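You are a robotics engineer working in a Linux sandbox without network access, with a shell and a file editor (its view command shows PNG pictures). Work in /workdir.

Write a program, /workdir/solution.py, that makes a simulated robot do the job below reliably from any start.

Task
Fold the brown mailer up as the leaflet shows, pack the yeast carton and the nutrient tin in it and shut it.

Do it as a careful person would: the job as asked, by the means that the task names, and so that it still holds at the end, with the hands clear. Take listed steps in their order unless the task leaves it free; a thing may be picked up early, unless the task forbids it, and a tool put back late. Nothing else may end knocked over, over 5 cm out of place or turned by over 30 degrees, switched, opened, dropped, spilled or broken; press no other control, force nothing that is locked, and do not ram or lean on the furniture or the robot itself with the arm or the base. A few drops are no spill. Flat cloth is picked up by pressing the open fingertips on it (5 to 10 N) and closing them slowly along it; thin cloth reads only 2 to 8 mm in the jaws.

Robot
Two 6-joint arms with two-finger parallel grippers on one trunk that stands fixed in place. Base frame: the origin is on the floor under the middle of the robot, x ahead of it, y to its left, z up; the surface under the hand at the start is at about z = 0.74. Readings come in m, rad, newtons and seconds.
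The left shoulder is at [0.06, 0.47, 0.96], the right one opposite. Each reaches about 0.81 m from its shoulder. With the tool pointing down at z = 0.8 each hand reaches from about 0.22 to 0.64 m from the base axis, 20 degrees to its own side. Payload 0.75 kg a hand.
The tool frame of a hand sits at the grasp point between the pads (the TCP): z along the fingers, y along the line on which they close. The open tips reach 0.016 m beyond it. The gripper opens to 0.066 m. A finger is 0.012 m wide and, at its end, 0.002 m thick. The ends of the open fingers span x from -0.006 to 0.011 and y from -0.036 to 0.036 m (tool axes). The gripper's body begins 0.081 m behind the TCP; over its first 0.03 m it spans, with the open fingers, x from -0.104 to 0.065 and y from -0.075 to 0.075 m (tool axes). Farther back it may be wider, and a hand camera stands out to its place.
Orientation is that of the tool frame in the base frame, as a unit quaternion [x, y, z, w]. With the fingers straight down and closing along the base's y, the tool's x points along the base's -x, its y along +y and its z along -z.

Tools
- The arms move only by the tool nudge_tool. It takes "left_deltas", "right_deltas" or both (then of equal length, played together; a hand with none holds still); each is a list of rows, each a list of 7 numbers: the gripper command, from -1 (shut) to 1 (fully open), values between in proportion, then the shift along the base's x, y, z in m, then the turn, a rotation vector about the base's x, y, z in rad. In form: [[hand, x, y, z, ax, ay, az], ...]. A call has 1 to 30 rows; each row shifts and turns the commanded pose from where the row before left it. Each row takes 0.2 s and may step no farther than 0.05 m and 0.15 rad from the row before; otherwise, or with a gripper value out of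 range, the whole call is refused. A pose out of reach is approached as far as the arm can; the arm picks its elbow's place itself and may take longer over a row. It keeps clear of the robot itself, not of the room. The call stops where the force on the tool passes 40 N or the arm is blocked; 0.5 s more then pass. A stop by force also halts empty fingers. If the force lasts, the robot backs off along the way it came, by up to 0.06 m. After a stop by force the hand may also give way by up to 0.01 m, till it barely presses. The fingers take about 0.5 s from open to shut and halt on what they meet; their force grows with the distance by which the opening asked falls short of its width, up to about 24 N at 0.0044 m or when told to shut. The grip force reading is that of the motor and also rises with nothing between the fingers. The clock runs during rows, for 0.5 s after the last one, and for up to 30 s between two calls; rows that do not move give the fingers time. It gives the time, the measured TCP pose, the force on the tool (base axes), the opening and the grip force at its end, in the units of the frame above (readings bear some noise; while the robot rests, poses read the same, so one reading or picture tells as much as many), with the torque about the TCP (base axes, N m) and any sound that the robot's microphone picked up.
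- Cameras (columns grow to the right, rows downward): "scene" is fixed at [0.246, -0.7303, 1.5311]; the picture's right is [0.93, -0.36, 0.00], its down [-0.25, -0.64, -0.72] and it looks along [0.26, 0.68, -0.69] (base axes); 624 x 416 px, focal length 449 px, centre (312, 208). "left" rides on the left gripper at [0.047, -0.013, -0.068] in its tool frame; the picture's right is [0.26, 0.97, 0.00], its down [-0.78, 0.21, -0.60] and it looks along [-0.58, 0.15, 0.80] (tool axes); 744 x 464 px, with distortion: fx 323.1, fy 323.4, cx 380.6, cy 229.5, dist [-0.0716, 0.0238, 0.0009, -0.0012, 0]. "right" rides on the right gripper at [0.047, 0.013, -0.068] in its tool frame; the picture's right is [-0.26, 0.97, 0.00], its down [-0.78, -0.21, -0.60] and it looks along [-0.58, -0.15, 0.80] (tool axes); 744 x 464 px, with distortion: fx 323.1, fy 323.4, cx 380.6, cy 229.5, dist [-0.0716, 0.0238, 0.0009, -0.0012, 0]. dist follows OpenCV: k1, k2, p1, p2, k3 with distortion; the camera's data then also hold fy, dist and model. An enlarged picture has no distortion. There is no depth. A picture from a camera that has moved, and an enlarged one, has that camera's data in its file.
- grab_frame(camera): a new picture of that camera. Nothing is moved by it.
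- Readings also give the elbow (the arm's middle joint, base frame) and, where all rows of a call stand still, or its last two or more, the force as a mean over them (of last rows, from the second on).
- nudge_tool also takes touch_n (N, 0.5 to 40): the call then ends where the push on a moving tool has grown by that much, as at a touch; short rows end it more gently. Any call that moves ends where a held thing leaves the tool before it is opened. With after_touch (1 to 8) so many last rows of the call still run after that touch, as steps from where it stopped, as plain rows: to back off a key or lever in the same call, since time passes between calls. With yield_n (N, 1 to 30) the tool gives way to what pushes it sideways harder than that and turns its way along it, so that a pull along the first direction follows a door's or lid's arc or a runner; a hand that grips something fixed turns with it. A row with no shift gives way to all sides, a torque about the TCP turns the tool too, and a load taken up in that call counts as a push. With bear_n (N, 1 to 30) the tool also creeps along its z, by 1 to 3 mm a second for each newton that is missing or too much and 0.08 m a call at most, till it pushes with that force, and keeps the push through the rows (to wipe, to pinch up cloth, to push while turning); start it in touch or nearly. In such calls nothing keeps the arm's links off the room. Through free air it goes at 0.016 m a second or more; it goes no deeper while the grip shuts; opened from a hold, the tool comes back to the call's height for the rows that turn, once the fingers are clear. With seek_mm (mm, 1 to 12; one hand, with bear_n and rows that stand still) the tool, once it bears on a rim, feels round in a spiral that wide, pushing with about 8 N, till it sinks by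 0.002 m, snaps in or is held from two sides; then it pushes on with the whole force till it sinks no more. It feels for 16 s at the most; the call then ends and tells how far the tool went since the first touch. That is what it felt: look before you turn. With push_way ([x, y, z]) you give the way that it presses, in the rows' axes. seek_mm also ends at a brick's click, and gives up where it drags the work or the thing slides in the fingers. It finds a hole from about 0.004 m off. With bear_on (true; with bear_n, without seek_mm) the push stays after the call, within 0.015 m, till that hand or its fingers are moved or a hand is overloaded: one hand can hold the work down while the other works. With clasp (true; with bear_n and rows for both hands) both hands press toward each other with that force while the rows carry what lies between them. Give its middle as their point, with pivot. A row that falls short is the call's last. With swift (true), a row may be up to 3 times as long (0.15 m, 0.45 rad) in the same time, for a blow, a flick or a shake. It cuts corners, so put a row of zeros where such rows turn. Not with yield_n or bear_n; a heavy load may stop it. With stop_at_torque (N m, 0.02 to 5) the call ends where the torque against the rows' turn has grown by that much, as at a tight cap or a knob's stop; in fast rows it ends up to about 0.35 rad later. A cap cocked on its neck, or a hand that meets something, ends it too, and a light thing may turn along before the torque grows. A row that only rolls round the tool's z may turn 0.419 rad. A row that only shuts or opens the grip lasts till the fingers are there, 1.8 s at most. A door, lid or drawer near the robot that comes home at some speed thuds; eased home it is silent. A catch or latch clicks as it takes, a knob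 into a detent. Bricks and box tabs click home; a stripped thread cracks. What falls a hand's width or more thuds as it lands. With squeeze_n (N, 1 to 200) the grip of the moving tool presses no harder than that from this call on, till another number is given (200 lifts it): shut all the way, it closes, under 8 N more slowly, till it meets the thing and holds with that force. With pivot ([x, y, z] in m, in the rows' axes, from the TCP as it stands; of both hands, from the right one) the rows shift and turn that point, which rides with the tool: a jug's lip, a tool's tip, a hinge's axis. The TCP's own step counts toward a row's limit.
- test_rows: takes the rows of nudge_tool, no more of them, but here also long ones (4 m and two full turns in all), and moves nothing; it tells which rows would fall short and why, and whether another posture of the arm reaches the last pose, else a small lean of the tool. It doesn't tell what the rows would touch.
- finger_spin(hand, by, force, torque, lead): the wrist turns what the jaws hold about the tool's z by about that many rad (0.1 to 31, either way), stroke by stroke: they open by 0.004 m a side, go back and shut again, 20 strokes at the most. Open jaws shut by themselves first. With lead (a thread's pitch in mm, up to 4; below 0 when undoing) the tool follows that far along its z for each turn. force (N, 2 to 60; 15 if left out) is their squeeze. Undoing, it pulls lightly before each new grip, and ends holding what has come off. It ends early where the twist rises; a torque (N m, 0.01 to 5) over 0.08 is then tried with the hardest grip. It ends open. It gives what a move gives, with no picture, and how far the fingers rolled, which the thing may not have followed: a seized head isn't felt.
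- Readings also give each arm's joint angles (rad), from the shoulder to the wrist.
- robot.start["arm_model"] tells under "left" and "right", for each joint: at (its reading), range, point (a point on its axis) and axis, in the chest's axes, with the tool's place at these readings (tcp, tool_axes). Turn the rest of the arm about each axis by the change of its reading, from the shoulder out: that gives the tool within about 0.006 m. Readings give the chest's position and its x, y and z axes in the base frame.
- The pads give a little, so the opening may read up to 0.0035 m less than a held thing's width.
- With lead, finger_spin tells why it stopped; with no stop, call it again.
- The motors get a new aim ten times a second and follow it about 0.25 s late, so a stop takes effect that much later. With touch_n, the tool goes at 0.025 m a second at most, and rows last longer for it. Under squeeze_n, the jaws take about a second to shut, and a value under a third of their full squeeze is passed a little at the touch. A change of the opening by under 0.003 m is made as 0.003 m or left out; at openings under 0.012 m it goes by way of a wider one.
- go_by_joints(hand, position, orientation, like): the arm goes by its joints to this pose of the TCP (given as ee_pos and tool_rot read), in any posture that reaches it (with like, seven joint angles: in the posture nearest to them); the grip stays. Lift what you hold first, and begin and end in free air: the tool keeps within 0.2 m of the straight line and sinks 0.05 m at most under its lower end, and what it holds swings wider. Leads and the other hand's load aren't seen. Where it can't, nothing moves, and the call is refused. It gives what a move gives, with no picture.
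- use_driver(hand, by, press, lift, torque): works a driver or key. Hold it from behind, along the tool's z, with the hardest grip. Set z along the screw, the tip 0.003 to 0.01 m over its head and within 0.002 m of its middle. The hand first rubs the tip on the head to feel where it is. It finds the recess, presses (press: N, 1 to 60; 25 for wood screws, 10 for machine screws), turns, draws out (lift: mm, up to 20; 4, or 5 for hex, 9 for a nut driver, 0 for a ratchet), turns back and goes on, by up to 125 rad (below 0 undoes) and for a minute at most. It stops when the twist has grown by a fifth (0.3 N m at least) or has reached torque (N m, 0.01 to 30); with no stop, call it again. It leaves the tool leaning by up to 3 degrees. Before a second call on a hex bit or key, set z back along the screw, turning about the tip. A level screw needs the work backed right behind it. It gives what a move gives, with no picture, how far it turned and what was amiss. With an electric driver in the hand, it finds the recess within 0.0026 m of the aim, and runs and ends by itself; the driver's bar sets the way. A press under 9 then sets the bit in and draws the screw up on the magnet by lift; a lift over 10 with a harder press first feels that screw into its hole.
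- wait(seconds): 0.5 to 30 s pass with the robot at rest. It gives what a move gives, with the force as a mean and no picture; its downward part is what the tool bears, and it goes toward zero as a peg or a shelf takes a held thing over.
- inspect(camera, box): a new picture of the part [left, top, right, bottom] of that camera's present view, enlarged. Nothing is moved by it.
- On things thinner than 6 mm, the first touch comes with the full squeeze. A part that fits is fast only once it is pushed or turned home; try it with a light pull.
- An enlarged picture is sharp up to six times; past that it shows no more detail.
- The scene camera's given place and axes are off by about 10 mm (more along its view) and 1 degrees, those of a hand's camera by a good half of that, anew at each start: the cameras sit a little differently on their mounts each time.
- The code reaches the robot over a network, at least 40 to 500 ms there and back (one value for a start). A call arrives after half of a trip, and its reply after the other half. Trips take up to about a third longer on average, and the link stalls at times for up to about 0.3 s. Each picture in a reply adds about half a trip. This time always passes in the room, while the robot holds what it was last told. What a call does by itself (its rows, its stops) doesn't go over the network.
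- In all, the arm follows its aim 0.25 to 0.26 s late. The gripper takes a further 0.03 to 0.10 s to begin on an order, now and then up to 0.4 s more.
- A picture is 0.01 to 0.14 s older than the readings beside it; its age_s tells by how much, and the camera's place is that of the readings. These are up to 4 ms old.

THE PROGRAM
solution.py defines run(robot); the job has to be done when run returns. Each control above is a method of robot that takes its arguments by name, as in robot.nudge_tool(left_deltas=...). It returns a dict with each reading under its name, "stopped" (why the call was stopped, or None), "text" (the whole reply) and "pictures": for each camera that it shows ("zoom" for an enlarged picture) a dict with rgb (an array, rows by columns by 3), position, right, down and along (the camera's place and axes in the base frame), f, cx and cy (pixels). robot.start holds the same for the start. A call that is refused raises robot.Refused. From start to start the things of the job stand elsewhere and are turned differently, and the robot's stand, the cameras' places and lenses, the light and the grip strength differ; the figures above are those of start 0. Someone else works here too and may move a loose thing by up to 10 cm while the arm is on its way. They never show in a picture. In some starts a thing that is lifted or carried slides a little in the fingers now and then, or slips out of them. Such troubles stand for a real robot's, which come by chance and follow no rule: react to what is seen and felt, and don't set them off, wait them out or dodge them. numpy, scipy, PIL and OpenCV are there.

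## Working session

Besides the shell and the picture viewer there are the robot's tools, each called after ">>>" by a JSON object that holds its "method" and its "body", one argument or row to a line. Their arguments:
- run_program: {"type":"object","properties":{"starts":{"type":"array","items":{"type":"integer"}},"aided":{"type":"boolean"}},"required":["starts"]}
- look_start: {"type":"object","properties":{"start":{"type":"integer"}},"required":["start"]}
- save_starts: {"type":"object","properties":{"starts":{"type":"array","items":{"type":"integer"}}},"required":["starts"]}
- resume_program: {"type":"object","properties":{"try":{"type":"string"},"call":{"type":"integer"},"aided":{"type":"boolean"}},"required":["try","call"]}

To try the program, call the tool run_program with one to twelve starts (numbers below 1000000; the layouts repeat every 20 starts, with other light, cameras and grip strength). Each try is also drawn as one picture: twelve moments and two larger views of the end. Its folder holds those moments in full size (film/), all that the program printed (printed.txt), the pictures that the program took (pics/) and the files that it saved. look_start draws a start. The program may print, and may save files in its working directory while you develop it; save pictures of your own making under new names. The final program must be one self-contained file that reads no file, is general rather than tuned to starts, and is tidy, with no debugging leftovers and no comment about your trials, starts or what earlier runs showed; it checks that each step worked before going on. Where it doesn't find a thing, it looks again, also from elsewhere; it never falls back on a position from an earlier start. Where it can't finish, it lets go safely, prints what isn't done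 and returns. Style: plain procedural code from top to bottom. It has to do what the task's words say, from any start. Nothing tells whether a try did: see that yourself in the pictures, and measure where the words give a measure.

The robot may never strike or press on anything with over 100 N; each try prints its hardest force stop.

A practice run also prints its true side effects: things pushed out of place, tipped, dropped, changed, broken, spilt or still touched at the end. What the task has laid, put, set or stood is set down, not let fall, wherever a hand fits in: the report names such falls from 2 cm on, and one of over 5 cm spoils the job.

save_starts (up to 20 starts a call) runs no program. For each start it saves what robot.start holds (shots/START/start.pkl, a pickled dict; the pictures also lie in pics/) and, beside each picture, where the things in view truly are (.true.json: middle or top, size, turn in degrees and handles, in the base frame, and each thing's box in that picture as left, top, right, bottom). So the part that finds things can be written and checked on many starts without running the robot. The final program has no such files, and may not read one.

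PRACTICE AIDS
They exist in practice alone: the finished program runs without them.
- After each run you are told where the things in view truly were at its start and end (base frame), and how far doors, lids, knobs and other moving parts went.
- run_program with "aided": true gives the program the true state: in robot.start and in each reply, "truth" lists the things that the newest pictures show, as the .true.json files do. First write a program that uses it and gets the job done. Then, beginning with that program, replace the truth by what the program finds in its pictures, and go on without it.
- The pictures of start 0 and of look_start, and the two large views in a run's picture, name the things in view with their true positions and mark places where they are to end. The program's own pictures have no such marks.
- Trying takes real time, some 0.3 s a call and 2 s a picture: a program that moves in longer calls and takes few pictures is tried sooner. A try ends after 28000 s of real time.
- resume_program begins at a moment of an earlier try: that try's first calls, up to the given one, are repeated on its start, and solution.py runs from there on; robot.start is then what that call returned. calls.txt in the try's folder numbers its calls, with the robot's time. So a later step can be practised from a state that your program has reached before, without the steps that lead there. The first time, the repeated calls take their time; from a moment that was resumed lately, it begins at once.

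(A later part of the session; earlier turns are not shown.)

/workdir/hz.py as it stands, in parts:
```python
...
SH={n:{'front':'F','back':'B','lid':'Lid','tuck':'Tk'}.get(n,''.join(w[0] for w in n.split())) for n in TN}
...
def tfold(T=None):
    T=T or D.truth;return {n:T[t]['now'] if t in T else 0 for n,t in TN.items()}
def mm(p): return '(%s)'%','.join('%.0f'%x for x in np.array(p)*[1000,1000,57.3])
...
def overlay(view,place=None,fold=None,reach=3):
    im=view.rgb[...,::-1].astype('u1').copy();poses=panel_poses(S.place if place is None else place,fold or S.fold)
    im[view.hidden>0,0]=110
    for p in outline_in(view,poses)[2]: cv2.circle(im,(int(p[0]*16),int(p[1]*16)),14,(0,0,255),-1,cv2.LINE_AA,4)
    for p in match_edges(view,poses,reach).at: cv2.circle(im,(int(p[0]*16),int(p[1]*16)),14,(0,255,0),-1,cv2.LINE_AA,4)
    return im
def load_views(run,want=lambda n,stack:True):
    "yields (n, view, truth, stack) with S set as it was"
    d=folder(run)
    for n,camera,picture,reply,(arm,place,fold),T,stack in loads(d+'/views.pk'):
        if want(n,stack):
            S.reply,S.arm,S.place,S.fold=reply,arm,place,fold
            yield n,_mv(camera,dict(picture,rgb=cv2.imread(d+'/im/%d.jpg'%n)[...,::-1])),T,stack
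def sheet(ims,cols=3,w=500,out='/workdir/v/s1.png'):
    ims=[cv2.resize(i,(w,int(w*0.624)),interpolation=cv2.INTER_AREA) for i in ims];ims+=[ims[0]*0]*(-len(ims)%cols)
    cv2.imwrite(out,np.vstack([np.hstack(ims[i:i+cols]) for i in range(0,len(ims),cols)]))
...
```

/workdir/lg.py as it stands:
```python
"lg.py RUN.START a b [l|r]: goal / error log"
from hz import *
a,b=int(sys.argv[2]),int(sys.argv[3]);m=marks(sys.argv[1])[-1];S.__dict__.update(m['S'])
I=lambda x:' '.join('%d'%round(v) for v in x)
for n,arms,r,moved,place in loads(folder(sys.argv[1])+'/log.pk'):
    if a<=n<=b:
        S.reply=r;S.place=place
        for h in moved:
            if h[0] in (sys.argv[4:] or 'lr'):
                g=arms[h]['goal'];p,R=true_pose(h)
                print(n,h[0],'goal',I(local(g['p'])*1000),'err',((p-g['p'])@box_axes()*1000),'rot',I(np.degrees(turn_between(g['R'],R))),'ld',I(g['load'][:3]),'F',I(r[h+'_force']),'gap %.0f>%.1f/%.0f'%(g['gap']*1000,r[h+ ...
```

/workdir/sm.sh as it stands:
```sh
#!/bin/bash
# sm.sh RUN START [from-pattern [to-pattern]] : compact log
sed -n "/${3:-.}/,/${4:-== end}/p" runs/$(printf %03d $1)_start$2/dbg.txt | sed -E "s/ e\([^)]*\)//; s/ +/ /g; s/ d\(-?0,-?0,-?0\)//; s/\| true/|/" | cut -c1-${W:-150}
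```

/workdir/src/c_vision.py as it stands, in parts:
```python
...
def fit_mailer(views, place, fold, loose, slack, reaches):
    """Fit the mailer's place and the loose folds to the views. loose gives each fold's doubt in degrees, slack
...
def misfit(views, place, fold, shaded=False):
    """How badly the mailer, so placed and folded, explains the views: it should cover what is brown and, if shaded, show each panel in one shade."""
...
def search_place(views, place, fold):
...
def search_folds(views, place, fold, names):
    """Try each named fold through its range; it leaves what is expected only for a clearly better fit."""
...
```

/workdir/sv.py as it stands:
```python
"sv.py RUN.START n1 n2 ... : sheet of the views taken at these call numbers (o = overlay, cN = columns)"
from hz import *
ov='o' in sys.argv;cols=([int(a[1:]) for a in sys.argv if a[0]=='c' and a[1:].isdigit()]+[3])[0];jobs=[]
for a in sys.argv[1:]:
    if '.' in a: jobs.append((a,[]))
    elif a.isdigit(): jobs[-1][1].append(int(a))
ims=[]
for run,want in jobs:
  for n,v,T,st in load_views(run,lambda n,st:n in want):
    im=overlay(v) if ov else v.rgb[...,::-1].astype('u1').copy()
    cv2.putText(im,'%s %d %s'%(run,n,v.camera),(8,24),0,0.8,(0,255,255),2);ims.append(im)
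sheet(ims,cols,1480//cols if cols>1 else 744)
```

```bash
cd /workdir && W=170 ./sm.sh 56 22 '== lift_side' | head -150
```

```text
#313 == lift_side left t=615
#315 glance F=85 n77/0.94 d(0,1,0) | @(357,91,0)
#324 glance n87/0.90 d(-0,1,0) | F=89 @(355,92,1)
#329 pry_side:289 l[-33 188 45]g50/3 lo=4 lt=14 li=14 @(354,91,1)
#331 pry_side:289 l[-33 165 78]g33/0 lo=25 lt=19 @(354,91,1)
#336 glance lt=18 n64/0.65 | lo=8 lt=6 li=2 @(354,91,1)
#340 raise_side:313 l[-33 162 46]g16/1 lo=27 lt=16 li=10 @(354,91,1)
#343 raise_side:317 l[-35 109 100]g2/28 lfe=88 lo=75 lt=4 li=2 ro=5 @(354,96,1) tilt5
#345 raise_side:319 l[-34 147 81]g2/29 lfe=86 lo=41 lt=10 li=14 @(353,96,1) tilt4
#352 EXAM lo=35 lt=9 F=87 B=68 Lid=-0 n702/0.84 | F=87 lo=36 li=10 ro=0 @(355,94,0)
#352 == lock_side left t=690
#355 glance B=66 rbe=85 n131/0.86 d(-0,2,0) | @(355,94,0)
#362 roll:339 l[-18 79 15]g28/4 B=86 lfe=90 lbe=90 lo=90 lt=99 li=60 rbe=80 @(352,94,1)
#366 TXT heard: click, click
#377 roll:351 l[-43 170 152]g0/22 lt=95 li=85 @(352,94,1)
#382 EXAM lo=88 lt=90 F=89 B=88 Lid=-2 n571/0.76 | @(351,95,1)
#382 == lift_side right t=753
#386 glance F=93 n45/0.76 | @(351,95,1)
#402 EXAM F=89 B=88 Lid=-1 n589/0.79 | F=90 @(357,93,0)
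#408 glance F=91 n43/0.67 | @(357,93,0)
#417 glance n79/0.84 d(-1,0,0) | @(355,92,1)
#422 pry_side:289 r[ -31 -187 46]g48/2 rt=20 ri=15 @(354,93,1)
#424 pry_side:289 r[ -31 -166 78]g34/0 ro=24 ri=13 @(354,93,1)
#429 glance rt=18 n62/0.65 d(1,-1,0) | ro=8 rt=7 ri=3 @(354,93,1)
#433 raise_side:313 r[ -31 -162 47]g16/0 ro=25 rt=19 ri=12 @(354,93,1)
#436 raise_side:317 r[ -33 -109 98]g2/29 rfe=89 rbe=88 ro=76 rt=4 ri=2 @(354,88,1) tilt4
#438 raise_side:319 r[ -35 -149 76]g2/29 rfe=86 rbe=84 ro=42 rt=12 ri=14 @(353,89,0) tilt3
#445 EXAM ro=36 rt=10 F=89 B=88 Lid=-1 n641/0.81 | ro=37 ri=9 @(354,91,1)
#445 == lock_side right t=865
#448 glance F=91 n43/0.67 | @(354,91,1)
#459 STOP stopped in row 12 (right hand): the held thing left the tool; the commanded pose is now the measured one
#461 roll:339 r[-19 -79 18]g28/1 rfe=90 rbe=90 ro=90 rt=98 ri=59 @(352,92,1)
#465 TXT heard: click, click
#473 STOP stopped in row 12 (right hand): the force on the tool passed its limit at 45 N (the readings are from after the stop); the commanded pose is now the m
#473 UNFINISHED a hand was stopped on its way move:203 follow:197 l[-61 39 37]g2/29 r[-19 -84 64]g0/0
#473 WITHDRAW
#487 EXAM ro=92 rt=88 F=89 B=88 Lid=1 n481/0.73 | rt=94 ri=85 @(353,89,0)
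#487 == pack yeast carton t=942
#489 good carton left (371,453,89) ('true', '(365,458,90)', 0.74, 0)
#492 good carton left (371,457,90) ('true', '(365,458,90)', 0.74, 0)
#496 took 19 l[ 16 372 6]g49/6
#516 EXAM F=89 B=88 Lid=1 n473/0.77 | B=89 @(353,89,0)
#518 good carton left None ('true', '(362,118,180)', 0.743, 0)
#520 good carton left None ('true', '(362,118,180)', 0.743, 0)
#522 good carton left None ('true', '(362,118,180)', 0.743, 0)
#524 good carton left (363,111,-2) ('true', '(362,118,180)', 0.743, 0)
#524 == pack nutrient tin t=1005
#526 good nt tin right (332,-323,51) ('true', '(332,-323,21)', 0.74, 0)
#530 good nt tin right (331,-322,105) ('true', '(332,-323,21)', 0.74, 0)
#535 took 19 r[ -19 -410 7]g52/4
#550 EXAM F=89 B=88 Lid=1 n535/0.71 | @(351,86,1)
#552 good nt tin right None ('true', '(358,55,108)', 0.743, 0)
#554 good nt tin right None ('true', '(358,55,108)', 0.743, 0)
#556 good nt tin right None ('true', '(358,55,108)', 0.743, 0)
#558 good nt tin right (358,60,38) ('true', '(358,55,108)', 0.743, 0)
#558 == square_wing right t=1058
#563 glance Lid=1 n91/0.56 | @(352,82,1)
#567 fold_wing:9 r[ 19 -82 128]g2/29 Lid=6 rw=91 @(352,83,1)
#570 fold_wing:19 r[ 57 -29 131]g40/0 Lid=-6 rw=156 @(353,83,1)
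#572 fold_wing:20 r[ 29 -73 126]g40/0 Lid=-1 rw=90 @(353,83,1)
#574 STOP stopped in row 9 (left hand): the held thing left the tool; the commanded pose is now the measured one
#578 EXAM rw=96 F=89 B=88 Lid=-0 n520/0.72 | @(350,89,1)
#578 == square_wing left t=1097
#588 glance Lid=1 n80/0.52 | @(352,97,0)
#596 fold_wing:9 l[ 23 88 132]g2/29 Lid=6 lw=94 @(350,99,1) tilt1
#599 fold_wing:19 l[ 60 29 138]g40/0 Lid=-6 lw=163 @(351,99,1)
#601 fold_wing:20 l[ 33 72 138]g40/0 Lid=-1 lw=94 @(351,99,1)
#612 UNFINISHED the mailer does not look as it should examine:68 l[ 31 208 238]g66/0 r[ 20 -211 226]g66/0
#612 WITHDRAW
#617 == end t=1160
```

```bash
cd /workdir && W=170 ./sm.sh 56 26 '== lift_side' '#408' | head -40; for s in 23 31; do W=170 ./sm.sh 56 $s '== lock_side left' '== lift_side right'; done; python3 lg.py 56.24 397 424; python3 lg.py 56.26 362 388
```

```text
#325 == lift_side left t=627
#327 glance F=84 n78/0.88 d(1,-1,-0) | @(362,95,1)
#333 glance n98/1.00 d(-2,2,0) | F=90 @(360,95,1)
#338 pry_side:289 l[-32 188 47]g44/3 lo=5 lt=15 li=15 @(360,94,1)
#340 pry_side:289 l[-33 166 78]g35/1 lo=23 lt=20 @(360,94,1)
#345 glance lt=17 n82/0.77 d(1,0,-0) | lo=7 lt=7 li=2 @(360,94,1)
#349 raise_side:313 l[-32 163 46]g16/1 lo=25 lt=17 li=11 @(361,94,1)
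#352 raise_side:317 l[-34 111 99]g2/32 lfe=89 lo=73 lt=5 li=3 ro=4 @(360,99,1) tilt4
#354 raise_side:319 l[-33 148 81]g2/33 lo=41 lt=10 li=14 @(360,99,1) tilt4
#361 EXAM lo=36 lt=6 F=85 B=69 Lid=2 n814/0.94 | F=86 lfe=85 lo=35 li=10 ro=0 @(360,97,1)
#361 == lock_side left t=700
#363 glance B=71 rbe=73 n152/0.84 d(-0,1,0) | @(360,97,1)
#371 roll:339 l[-20 80 16]g28/1 B=81 lfe=89 lbe=89 lo=89 lt=64 li=98 rbe=80 @(360,94,2)
#384 roll:351 l[-40 172 149]g0/26 lfe=85 lbe=86 lo=50 lt=34 li=71 @(360,96,2)
#389 EXAM lo=51 lt=64 F=85 B=79 Lid=2 n708/0.92 | B=78 lbe=82 rfe=79 @(359,95,2)
#389 MISS lt=64(34) li=37(71)
#389 == lock_side left t=762
#391 glance B=82 rbe=73 n139/0.78 | @(359,95,2)
#400 STOP stopped in row 22 (left hand): the force on the tool passed its limit at 43 N (the readings are from after the stop); the commanded pose is now the me
#400 UNFINISHED a hand was stopped on its way work:45 follow:197 l[-21 78 68]g61/1 r[ 23 -99 30]g2/33
#400 WITHDRAW
#408 EXAM lo=46 lt=44 F=85 B=79 Lid=1 n713/0.90 | B=82 lo=45 lt=45 li=60 @(357,94,1)
#386 == lock_side left t=712
#388 glance B=68 rbe=75 n156/0.69 d(1,0,0) | @(355,85,-1)
#395 roll:339 l[-18 82 15]g28/1 B=84 lfe=90 lbe=90 lo=90 lt=88 li=75 rbe=79 @(354,84,0)
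#399 TXT heard: click, click
#408 roll:351 l[-38 172 152]g0/16 lt=90 li=90 rfe=82 @(355,86,0)
#413 EXAM lo=91 lt=81 F=89 B=88 Lid=-1 n651/0.81 | B=88 @(352,86,-1)
#413 == lift_side right t=771
#364 == lock_side left t=713
#366 glance B=68 rbe=87 n136/0.80 d(-0,2,-0) | @(354,97,1)
#375 roll:339 l[-18 80 15]g28/1 B=84 lfe=90 lbe=90 lo=90 lt=89 li=72 rbe=79 @(351,98,2)
#386 TXT heard: click, click
#388 roll:351 l[-39 171 153]g0/24 li=90 @(350,99,2)
#393 EXAM lo=92 lt=90 F=89 B=88 Lid=1 n654/0.77 | B=87 @(349,100,2)
#393 == lift_side right t=775
398 r goal 31 -95 40 err [ 0.6  0.2 -1.8] rot 0 0 0 ld 0 0 0 F -4 -4 4 gap 30>30.1/0
399 r goal 31 -95 40 err [ 0.4 -1.6 -1.4] rot 0 0 -1 ld 0 0 0 F 4 11 -7 gap 30>30.1/0
400 r goal 31 -95 40 err [-0.5 -0.9 -1.3] rot 0 0 -1 ld 0 0 0 F 5 12 -6 gap 30>30.1/0
401 r goal 31 -95 40 err [-1.6  0.1 -2.1] rot 0 0 0 ld 0 0 0 F 4 8 -7 gap 30>30.1/0
402 r goal 31 -95 40 err [-0.7  0.8 -0.7] rot 0 0 0 ld 0 0 0 F 4 8 -7 gap 30>30.1/0
403 r goal 31 -95 40 err [-0.4  0.7  1.1] rot 0 0 0 ld 0 0 0 F 3 3 0 gap 0>2.0/33
404 r goal 21 -99 29 err [-0.4 -1.1  3.5] rot 1 0 -1 ld 0 0 -12 F 2 4 10 gap 0>2.0/34
405 l goal -18 235 68 err [-5.8  4.   1. ] rot 1 1 0 ld 0 0 0 F 0 0 7 gap 66>64.3/0
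406 l goal -18 235 68 err [-1.1  1.3 -1.3] rot 0 0 0 ld 0 0 0 F -8 6 5 gap 66>64.3/0
407 l goal -18 81 15 err [ 2.1 -0.3 52.5] rot -17 0 0 ld 0 0 0 F 1 1 7 gap 28>64.1/0
407 r goal 21 -99 29 err [-0.7 -1.   2.8] rot 1 0 -1 ld 0 0 -12 F 2 3 11 gap 0>2.0/33
408 l goal -18 81 15 err [ 4.1 -1.5  7.7] rot 0 0 0 ld 0 0 0 F -2 2 0 gap 28>29.3/3
408 r goal 21 -99 29 err [-0.6 -1.8  2.6] rot 2 0 -2 ld 0 0 -12 F 1 4 0 gap 0>2.0/33
409 l goal -18 81 15 err [ 4.3 -1.8  7.4] rot 0 0 0 ld 0 0 0 F 0 1 1 gap 28>29.3/4
409 r goal 21 -99 29 err [-0.6 -0.7  2.7] rot 2 0 -2 ld 0 0 -12 F 3 7 3 gap 0>1.8/33
410 l goal -18 81 15 err [ 5.1 -2.   6.8] rot -1 -1 0 ld 0 0 0 F -1 3 12 gap 28>29.5/6
410 r goal 21 -99 29 err [-0.2 -0.4  2.5] rot 1 1 -2 ld 0 0 -12 F -8 -15 17 gap 0>1.8/33
412 l goal -18 90 18 err [ 4.9 -4.2  3.4] rot -1 -1 0 ld 0 0 0 F 2 -3 -4 gap 4>15.4/29
413 l goal -18 90 18 err [ 4.9 -5.   4.9] rot -1 -1 0 ld 0 0 0 F 2 -5 0 gap 16>19.2/14
414 l goal -18 90 18 err [ 4.9 -4.7  4.8] rot -1 -1 0 ld 0 0 0 F 2 -4 0 gap 0>18.3/12
415 l goal -18 90 13 err [ 2.7 -0.3 -2.8] rot 0 0 0 ld 0 0 -12 F 5 -6 12 gap 0>10.4/9
416 l goal -18 90 13 err [ 3.1  0.5 -3. ] rot 0 0 0 ld 0 0 0 F -1 1 4 gap 0>8.1/33
417 l goal -18 90 13 err [ 3.   0.3 -3. ] rot 0 0 0 ld 0 0 0 F -3 2 2 gap 40>40.2/1
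418 l goal -18 89 85 err [ 3.6 -4.9  0.4] rot 0 0 0 ld 0 0 0 F 3 -3 -6 gap 0>0.0/25
419 l goal -18 87 72 err [ 4.  -5.1  3.3] rot -1 -1 0 ld 0 0 0 F 2 0 5 gap 0>0.0/24
420 l goal -18 87 72 err [ 0.8 -2.   1. ] rot 0 0 0 ld 0 0 0 F 0 -1 3 gap 0>0.0/24
421 l goal -18 87 72 err [0.3 1.2 0.1] rot 0 0 0 ld 0 0 0 F 1 -2 4 gap 0>0.0/24
422 l goal -18 87 64 err [-0.2 -2.1  2.8] rot -1 0 0 ld 0 0 -24 F 3 -3 34 gap 0>0.0/24
423 l goal -40 170 150 err [-1.5 -0.9  2.3] rot 1 1 0 ld 0 0 0 F -8 5 -1 gap 0>0.0/25
362 r goal 10 -109 78 err [1.9 1.  1.2] rot 0 0 0 ld 0 0 0 F 0 2 4 gap 30>29.7/0
364 r goal 33 -102 40 err [-0.4 -0.8 -0.7] rot 0 0 0 ld 0 0 0 F -5 -11 5 gap 30>29.7/0
365 r goal 33 -102 40 err [1.7 0.7 1.4] rot 1 0 -1 ld 0 0 0 F -2 -4 4 gap 0>2.1/33
366 r goal 21 -99 29 err [2.8 0.1 2.6] rot 1 0 -1 ld 0 0 -12 F -4 -9 23 gap 0>1.8/33
367 l goal -18 237 67 err [2.8 1.  0.9] rot 1 0 0 ld 0 0 0 F 3 -1 6 gap 66>66.1/0
368 l goal -18 237 67 err [ 1.  -1.5  0.8] rot 0 0 0 ld 0 0 0 F 7 -6 -7 gap 66>66.1/0
369 l goal -18 81 15 err [-0.4  5.1 58. ] rot -16 0 0 ld 0 0 0 F 2 0 7 gap 28>65.8/0
369 r goal 21 -99 29 err [ 2.8 -0.1  2.4] rot 0 0 -1 ld 0 0 -12 F -5 -12 22 gap 0>1.8/33
370 l goal -18 81 15 err [-1.6 -0.6  0.9] rot 0 0 0 ld 0 0 0 F -6 7 6 gap 28>28.3/1
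370 r goal 21 -99 29 err [ 2.8 -0.1  2.3] rot 0 0 -1 ld 0 0 -12 F -5 -12 23 gap 0>1.8/33
372 l goal -18 90 18 err [-2.9 -3.  -2.4] rot 0 0 0 ld 0 0 0 F 8 -14 -10 gap 4>9.5/12
373 l goal -18 90 18 err [-2.6 -2.8 -2.3] rot 0 0 1 ld 0 0 0 F 0 0 -1 gap 16>16.1/1
374 l goal -18 90 18 err [-2.4 -2.4 -2.3] rot 0 0 1 ld 0 0 0 F 2 0 0 gap 0>8.4/14
375 l goal -18 90 13 err [-1.6 -2.1  1.4] rot 0 0 0 ld 0 0 -12 F 0 -5 22 gap 0>8.8/13
376 l goal -18 90 13 err [-1.6 -2.2  1. ] rot 0 0 0 ld 0 0 0 F -2 -3 10 gap 0>8.8/13
377 l goal -18 90 13 err [-1.7 -2.2  1. ] rot 0 0 0 ld 0 0 0 F 0 -2 1 gap 40>39.5/0
378 l goal -18 89 85 err [-3.9  2.2 -3.6] rot 0 1 0 ld 0 0 0 F 0 0 -9 gap 0>0.0/26
379 l goal -18 87 72 err [-3.9  1.2 -0.8] rot 0 0 0 ld 0 0 0 F 1 0 5 gap 0>0.0/26
380 l goal -18 87 72 err [-1.   1.1 -1.8] rot 0 0 1 ld 0 0 0 F -8 9 2 gap 0>0.0/26
381 l goal -18 87 72 err [ 0.6 -1.3  0.1] rot 0 0 0 ld 0 0 0 F -3 2 -8 gap 0>0.0/26
382 l goal -18 87 64 err [ 1.3 -1.4  1.7] rot -1 0 0 ld 0 0 -24 F -2 0 37 gap 0>0.0/26
383 l goal -40 170 150 err [-0.1  2.2 -0.8] rot 0 0 0 ld 0 0 0 F -10 7 -2 gap 0>0.0/26
385 r goal 21 -99 29 err [2.  0.6 2.1] rot 0 0 -1 ld 0 0 0 F 1 -1 4 gap 24>23.8/0
386 r goal 7 -102 109 err [-0.8 -1.3 -5.6] rot -1 1 0 ld 0 0 0 F 1 -1 -7 gap 24>23.8/0
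387 l goal -29 207 234 err [0.6 0.2 1.2] rot 0 0 0 ld 0 0 0 F 2 -2 -6 gap 66>66.1/0
387 r goal -29 -207 234 err [ 0.4  0.2 -0.8] rot 0 0 1 ld 0 0 0 F 2 4 -6 gap 66>65.8/0
```

```bash
cd /workdir && ls runs/056_start22/im | sort -n | tail -12 | tr '\n' ' '; python3 sv.py 56.22 605 606 518 520 56.24 411 424 o c3
```

```text
577.jpg 578.jpg 588.jpg 596.jpg 599.jpg 601.jpg 605.jpg 606.jpg 608.jpg 609.jpg 611.jpg 612.jpg 
```

View /workdir/v/s1.png

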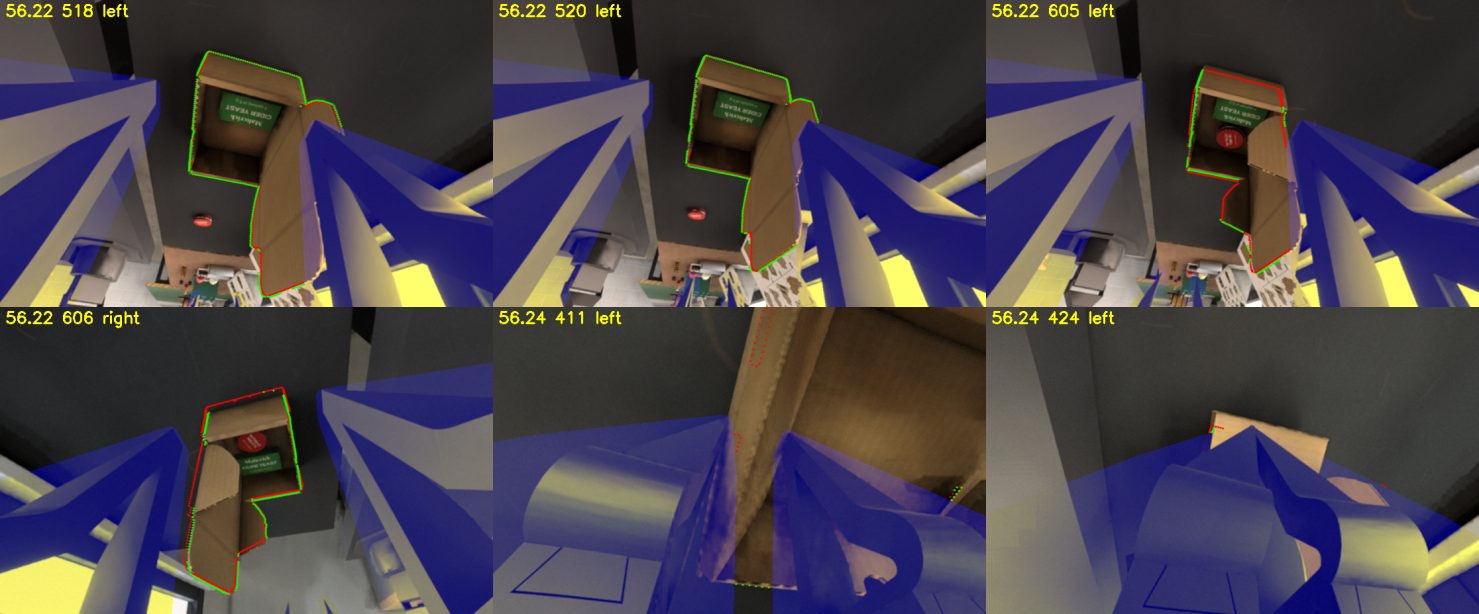

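```bash
cd /workdir && cat chk.py flt.sh t9.py; nproc; free -g | head -2
```

```text
"""offline clearance checker: run steps against a kinematic fake robot"""
from hz import *
from scipy.spatial import cKDTree
def boxpts(x,y,z,d=0.008):
    g=np.stack(np.meshgrid(*[np.linspace(a,b,int(abs(b-a)/d)+2) for a,b in (x,y,z)],indexing='ij'),-1)
    m=np.ones(g.shape[:3],bool);m[1:-1,1:-1,1:-1]=0;return g[m]
def fingers(gap):
    o=[]
    for s in (1,-1):
        o.append(np.array([(a*(0.006+0.33*min(b,.07)),s*(gap/2+c*(0.0025+0.31*min(b,.07))),-b) for b in np.arange(0,0.097,0.003) for a in np.linspace(-1,1,5) for c in (0,1)]))
    return o
BODY=np.vstack([boxpts((-.018,.018),(-.075,.075),(-.097,-.125)),boxpts((-.04,.04),(-.04,.04),(-.1,-.25)),boxpts((0,.065),(-.03,.03),(-.085,-.135)),boxpts((-.104,0),(-.025,.025),(-.11,-.16))])
GRID=np.stack(np.meshgrid(np.arange(-.125,.3,.003),np.arange(-.225,.225,.003),0,indexing='ij'),-1).reshape(-1,3);GP=panel_at(GRID);GRID,GP=GRID[GP>=0],GP[GP>=0]
W={}
def plane(a,b,t):
    a,b,t=(np.array(x) for x in (a,b,t));g=np.linspace(0,1,60);return cKDTree((a+g[:,None,None]*(b-a)+g[None,:,None]*(t-a)).reshape(-1,3))
LEAF={'leaf7':plane((.404,-.205,.74),(.542,-.6,.74),(.542,-.157,.996)),'leaf3':plane((.477,-.11,.74),(.553,-.51,.74),(.617,-.083,1.007))}
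def note(k,v,info):
    if k not in W or v<W[k][0]: W[k]=(v,info)
def check(hand,pt):
    a=S.arm[hand];p,R=pt['p'],pt['R'];h=hand[0]
    if pt.get('fold'): S.fold.update(pt['fold']);shown=pt['fold'];pt['fold']=None
    else: shown=None
    if pt.get('place') is not None: S.place=pt['place'];pt['place']=None
    info=' '.join('%.0f'%v for v in (shown or {}).values()) or str((local(p)*1000).round().astype(int))
    body=BODY@R.T+p;fs=[f@R.T+p for f in fingers(pt['gap'])];allp=np.vstack([body]+fs)
    note(h+' body/table',body[:,2].min()-TABLE,info)
    note(h+' keepout',np.maximum(allp[:,0]-.172,allp[:,2]-.85).min(),info)
    for k,t in LEAF.items():
        d=t.query(allp[::3],distance_upper_bound=.05)[0];note(h+' '+k,d.min(),info+str((((allp[::3][d.argmin()]-p)@R)*1000).round().astype(int))+str((local(p)*1000).round().astype(int)))
    lim=np.minimum(a.q-a.limits[:,0],a.limits[:,1]-a.q);lim[2]=a.q[2]-0.35;lim[4]=min(lim[4],abs(a.q[4])-0.1);j=lim.argmin();note(h+' joint',lim[j],'j%d '%j+info)
    Rs,ts=panel_poses(S.place,S.fold);card=np.einsum('nij,nj->ni',Rs[GP],GRID)+ts[GP];T=cKDTree(card)
    far=np.vstack([body]+[f[len(f)//6:] for f in fs])
    d,i=T.query(far,distance_upper_bound=0.03)
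    for n in set(GP[i[np.isfinite(d)]]):
        m=np.isfinite(d);dd=d[m][GP[i[m]]==n].min()
        if dd<0.012 and (card[GP==n][:,2].max()>TABLE+0.01): note(h+' '+NAMES[n],dd,info)
    o=S.arm[OTHER[hand]].goal;ob=np.vstack([BODY]+fingers(o['gap']))@o['R'].T+o['p']
    note('hands',cKDTree(ob[::2]).query(allp[::3])[0].min(),h+' '+info)
def fake_follow(routes,rest=0,**k):
    for i in range(max(map(len,routes.values()))):
        for hand,pts in routes.items():
            if i<len(pts):
                S.arm[hand].turned=np.zeros(6,bool)
                old=copy.copy(S.arm[hand])
                try:
                    C.rows_for(hand,[pts[i]])
                    if S.arm[hand].q[2]<0.05 or np.abs(S.arm[hand].q-old.q).max()>1.2: raise Unfinished()
                except Unfinished: note(hand[0]+' REACH',-1,str(local(pts[i]['p'])*1000)+str(pts[i].get('fold')));S.arm[hand]=old;old.goal=pts[i];continue
                check(hand,pts[i])
    S.heard+='click'
def fake_post(hand,pose):
    a=S.arm[hand];a.q=a.stuck=posture(a,pose['p'],pose['R']);a.told=(pose['p'],pose['R']);a.goal=dict(a.goal,p=pose['p'],R=pose['R'])
def fake_arrive(hand,*stops,within=0):
    for pt in route(hand,*stops,step=0.004):
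        if pt.get('fold'): S.fold.update(pt['fold'])
        Rs,ts=panel_poses(S.place,S.fold);card=np.einsum('nij,nj->ni',Rs[GP],GRID)+ts[GP]
        d,i=cKDTree(card).query(np.vstack(fingers(pt['gap']))@pt['R'].T+pt['p']);k=d.argmin()
        if d[k]<0.006: note(hand[0]+' AIR '+NAMES[GP[i[k]]],d[k]-BOARD/2,str((local(pt['p'])*1000).round().astype(int)))
    C.move(hand,*stops)
def report(tag):
    LIM={'body/table':.025,'keepout':.025,'joint':.25,'hands':.03,'leaf7':.03,'leaf3':.03}
    t='; '.join('%s %d @%s'%(k,v*1000,i) for k,(v,i) in W.items() if v<LIM.get(k[2:],LIM.get(k,.012)));W.clear()
    if t: print(tag,'|',t)
def fake(layout=0,place=None,fold={}):
    import json
    st=pickle.load(open('/workdir/shots/%d/start.pkl'%layout,'rb'));S.reply=st;S.fold=dict.fromkeys(NAMES[1:],0.0);S.fold.update(fold)
    T={t['name']:t for f in glob.glob('/workdir/shots/%d/pics/*.true.json'%layout) for d in [json.load(open(f))] for t in (d if isinstance(d,list) else d['things'])}
    S.place=tplace(T) if place is None else np.array(place,float);S.goods={n:np.array([*T[n]['centre'][:2],np.radians(T[n]['yaw'])]) for n in GOODS}
    C.true_pose=true_pose
    for h in HANDS: set_up_arm(h);fake_post(h,overlooking(h,60))
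    C.follow=fake_follow;C.arrive=fake_arrive;C.take_post=fake_post
    S.reply=dict(S.reply,left_finger_gap=.05,right_finger_gap=.05);C.true_pose=lambda h:(S.arm[h].goal["p"],S.arm[h].goal["R"])
    for f in ('settle','look','glance','toe_past','locate_blank'): setattr(C,f,lambda *a,**k:0)
    C.fit_arms=lambda v:1;C.examine=lambda *a:C.look_from_both({h:overlooking(h) for h in HANDS})
    C.patches_in=lambda v,n:[];C.good_in=lambda v,n:S.goods[n].copy();W.clear()
def put(r,name,pose): S.goods[name][2]=np.radians(heading_and_lean(GOODS[name].hand,pose['R'])[0])
wrap('put_down',None,put)
for k in STEPS+['slide_blank','drag_tray']: wrap(k,None,lambda r,*a,k=k:(C.examine(),report(' '.join([k]+[x for x in a if isinstance(x,str)]))))
if __name__=='__main__':
    if 'prep' in sys.argv:
        for s in range(20):
            fake(s);print(s,[choose_grasp(n) for n in GOODS]);LEAF_=dict(LEAF)
            for k in list(LEAF):
                if k!='leaf%d'%s: del LEAF[k]
            for n in GOODS: C.clear_away(n)
            C.bring(NEAR_PLACE);LEAF.update(LEAF_)
    else:
        fake(7,NEAR_PLACE);C.calibrate_arms()
        for n in GOODS: C.clear_away(n)
        C.fold_tray()
        for n in GOODS: C.pack(n)
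        C.close_mailer()
#!/bin/bash
sed -E 's/[lr] (left|right) (outer|inner|top|front ear|back ear) [0-9]+ @[^;]*;? ?//g' | grep -v '| *$'
"offline: redo the examine fits of a run"
from hz import *
import re
for run in sys.argv[1:]:
    ex={int(m[1]):m[2] for l in open(folder(run)+'/dbg.txt') for m in [re.match(r'#(\d+) MISS (.*)',l)] if m};inv={v:k for k,v in SH.items()};vs=[]
    for n,v,T,st in load_views(run,lambda n,st:n in ex or n+1 in ex):
        vs=(vs+[v])[-2:]
        if n in ex:
            names=[inv[x.split('=')[0]] for x in ex[n].split()][:1]
            if 'top' in names[0]: names=[names[0].replace('top','outer')]+names
            C.look_from_both=lambda p:vs;wrap('fit_mailer',None,lambda r,*a:setattr(D,'fit',r));t=time.time()
            C.examine(*names);print(run,n,ex[n],'->',[round(S.fold[k]) for k in names],round(D.fit.share,2),'%.1fs'%(time.time()-t))
2
               total        used        free      shared  buff/cache   available
Mem:               3           0           3           0           0           3
```

```bash
cd /workdir && cat > t10.py <<'E'
"t10.py RUN.START n [names..]: redo the examine that ended at call n, draw result"
from hz import *
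inv={v:k for k,v in SH.items()};ims=[]
run=sys.argv[1];names=[inv[a] for a in sys.argv[2:] if a in inv]
for N in [int(a) for a in sys.argv[2:] if a.isdigit()]:
    vs=[]
    for n,v,T,st in load_views(run,lambda n,st:n in(N-1,N)): vs.append(v)
    free = ["front", "back", "lid"] if S.fold["left inner"] < 80 else ["lid"]
    place=search_place(vs,S.place,S.fold);fold=search_folds(vs,place,S.fold,names)
    fit=fit_mailer(vs,place,fold,dict.fromkeys(names+free,3),(0.006,0.0007,0.003),(12,8,5,3,3))
    print(N,mm(fit.place),fit.count,round(fit.share,2),{SH[k]:(round(fit.fold[k]),round(tfold(T)[k]) if T else 0) for k in fit.fold if k in names+free or T and abs(fit.fold[k]-tfold(T)[k])>3})
    ims+=[overlay(v,fit.place,fit.fold) for v in vs]
sheet(ims,2,744)
E
python3 t10.py 56.22 606 609 lw
```

```text
606 (351,98,1) 482 0.67 {'Lid': (0, -1), 'lw': (95, 94), 'lt': (90, 94), 'li': (90, 86), 'rfe': (86, 90), 'rbe': (85, 90), 'rw': (96, 90), 'rt': (88, 94), 'ri': (90, 86)}
609 (351,99,0) 482 0.69 {'Lid': (0, -1), 'lw': (88, 94), 'lt': (90, 94), 'li': (90, 86), 'rfe': (86, 90), 'rbe': (85, 90), 'rw': (96, 90), 'rt': (88, 94), 'ri': (90, 86)}
```

View /workdir/v/s1.png

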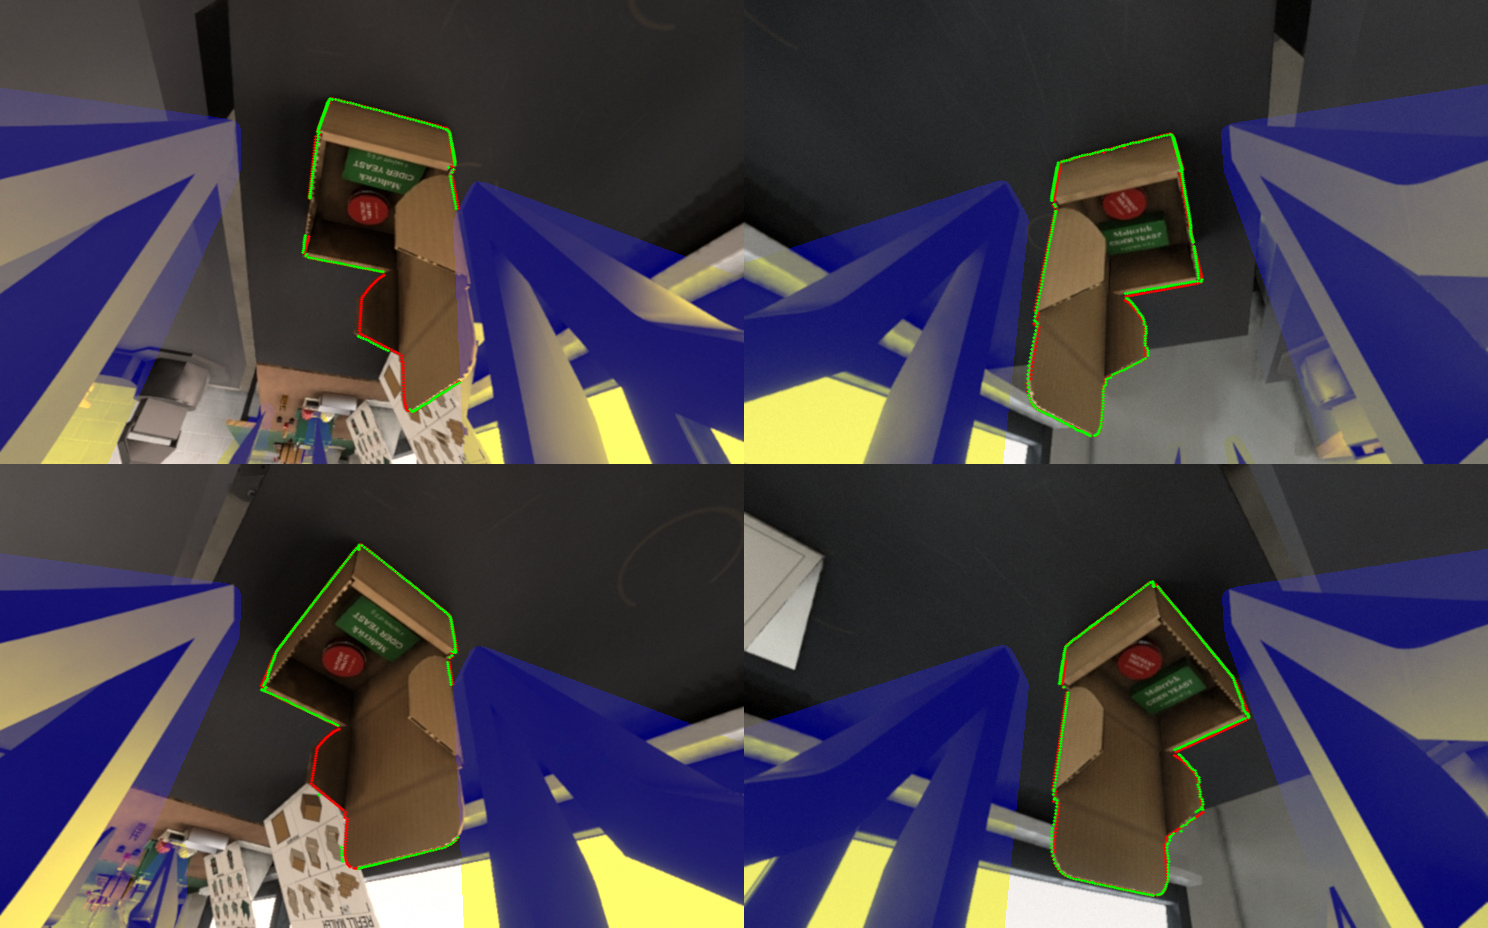

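```bash
cd /workdir && cat > t11.py <<'E'
"stats for the moved check in glance"
from hz import *
rng=np.random.default_rng(0)
for run in sys.argv[1:]:
    o=[]
    for n,v,T,st in load_views(run,lambda n,st:'glance' in st):
        fold=S.fold;r=[]
        for d in (0,0.025,0.08):
            a=rng.uniform(0,6.28);p=S.place+[d*np.cos(a),d*np.sin(a),0]
            e=search_place([v],p,fold);m0,m1=misfit([v],p,fold),misfit([v],e,fold)
            r.append('%d>%d/%dmm'%(100*m0/len(v.rays),100*m1/len(v.rays),1000*np.linalg.norm((e-p)[:2])))
        print(run,n,st[st.index('glance')-1],*r)
E
time python3 t11.py 56.22 56.31
```

```text
56.22 90 pry 0>0/0mm 7>0/23mm 17>9/0mm
56.22 108 pry 0>0/0mm 14>2/8mm 22>7/56mm
56.22 135 lever 39>38/4mm 41>38/30mm 64>38/88mm
56.22 191 pinch 1>1/7mm 7>2/10mm 22>1/83mm
56.22 203 push 0>0/3mm 7>1/0mm 11>1/173mm
56.22 211 push 0>0/15mm 6>0/40mm 23>1/54mm
56.22 223 pinch 2>1/13mm 13>3/49mm 22>1/86mm
56.22 238 push 1>1/22mm 4>1/40mm 13>1/54mm
56.22 246 push 1>0/11mm 5>1/26mm 46>0/61mm
56.22 259 pinch 2>1/14mm 5>1/8mm 29>1/69mm
56.22 281 pinch 1>1/0mm 9>2/11mm 19>0/86mm
56.22 300 pinch 1>1/3mm 13>1/24mm 22>1/80mm
56.22 315 pinch 1>0/3mm 11>1/33mm 21>2/105mm
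56.22 324 pry_side 1>0/3mm 8>1/21mm 37>3/69mm
56.22 336 raise_side 1>1/4mm 12>1/27mm 32>1/80mm
56.22 355 pinch 1>1/3mm 8>1/22mm 29>2/73mm
56.22 386 pinch 2>1/0mm 6>0/26mm 25>3/57mm
56.22 408 pinch 0>0/0mm 7>3/15mm 18>4/105mm
56.22 417 pry_side 0>0/0mm 10>0/24mm 15>3/37mm
56.22 429 raise_side 1>1/3mm 6>0/23mm 28>1/65mm
56.22 448 pinch 0>0/0mm 5>1/15mm 16>3/67mm
56.22 563 pinch 4>4/0mm 10>6/120mm 14>6/42mm
56.22 588 pinch 8>7/75mm 18>7/34mm 17>7/84mm
56.31 99 pry 1>0/3mm 14>0/26mm 20>9/42mm
56.31 117 pry 1>0/3mm 11>0/23mm 30>0/83mm
56.31 148 lever 1>1/0mm 11>2/23mm 43>2/78mm
56.31 205 pinch 1>0/3mm 12>2/42mm 6>2/52mm
56.31 219 push 1>1/15mm 7>1/33mm 19>1/120mm
56.31 227 push 0>0/7mm 2>0/30mm 30>1/90mm
56.31 243 pinch 1>0/5mm 10>0/37mm 17>2/60mm
56.31 255 push 1>0/3mm 8>1/12mm 43>1/73mm
56.31 266 push 0>0/7mm 12>1/4mm 56>1/91mm
56.31 280 pinch 2>1/15mm 10>1/30mm 18>1/67mm
56.31 293 pinch 1>1/3mm 13>4/0mm 18>2/93mm
56.31 313 pinch 1>1/3mm 9>4/37mm 12>1/75mm
56.31 328 pinch 1>0/3mm 11>0/21mm 22>2/102mm
56.31 335 pry_side 1>1/3mm 6>1/25mm 16>0/80mm
56.31 348 raise_side 1>0/3mm 6>0/22mm 35>1/67mm
56.31 366 pinch 2>1/3mm 12>1/23mm 32>3/72mm
56.31 396 pinch 1>0/5mm 8>4/0mm 19>3/96mm
56.31 406 pinch 1>0/7mm 10>1/27mm 20>0/84mm
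56.31 412 pry_side 1>0/0mm 6>0/25mm 17>1/79mm
56.31 424 raise_side 1>1/3mm 6>1/23mm 25>1/76mm
56.31 442 pinch 1>0/7mm 9>2/34mm 26>0/75mm
real	0m24.844s
user	0m24.316s
sys	0m0.150s
```

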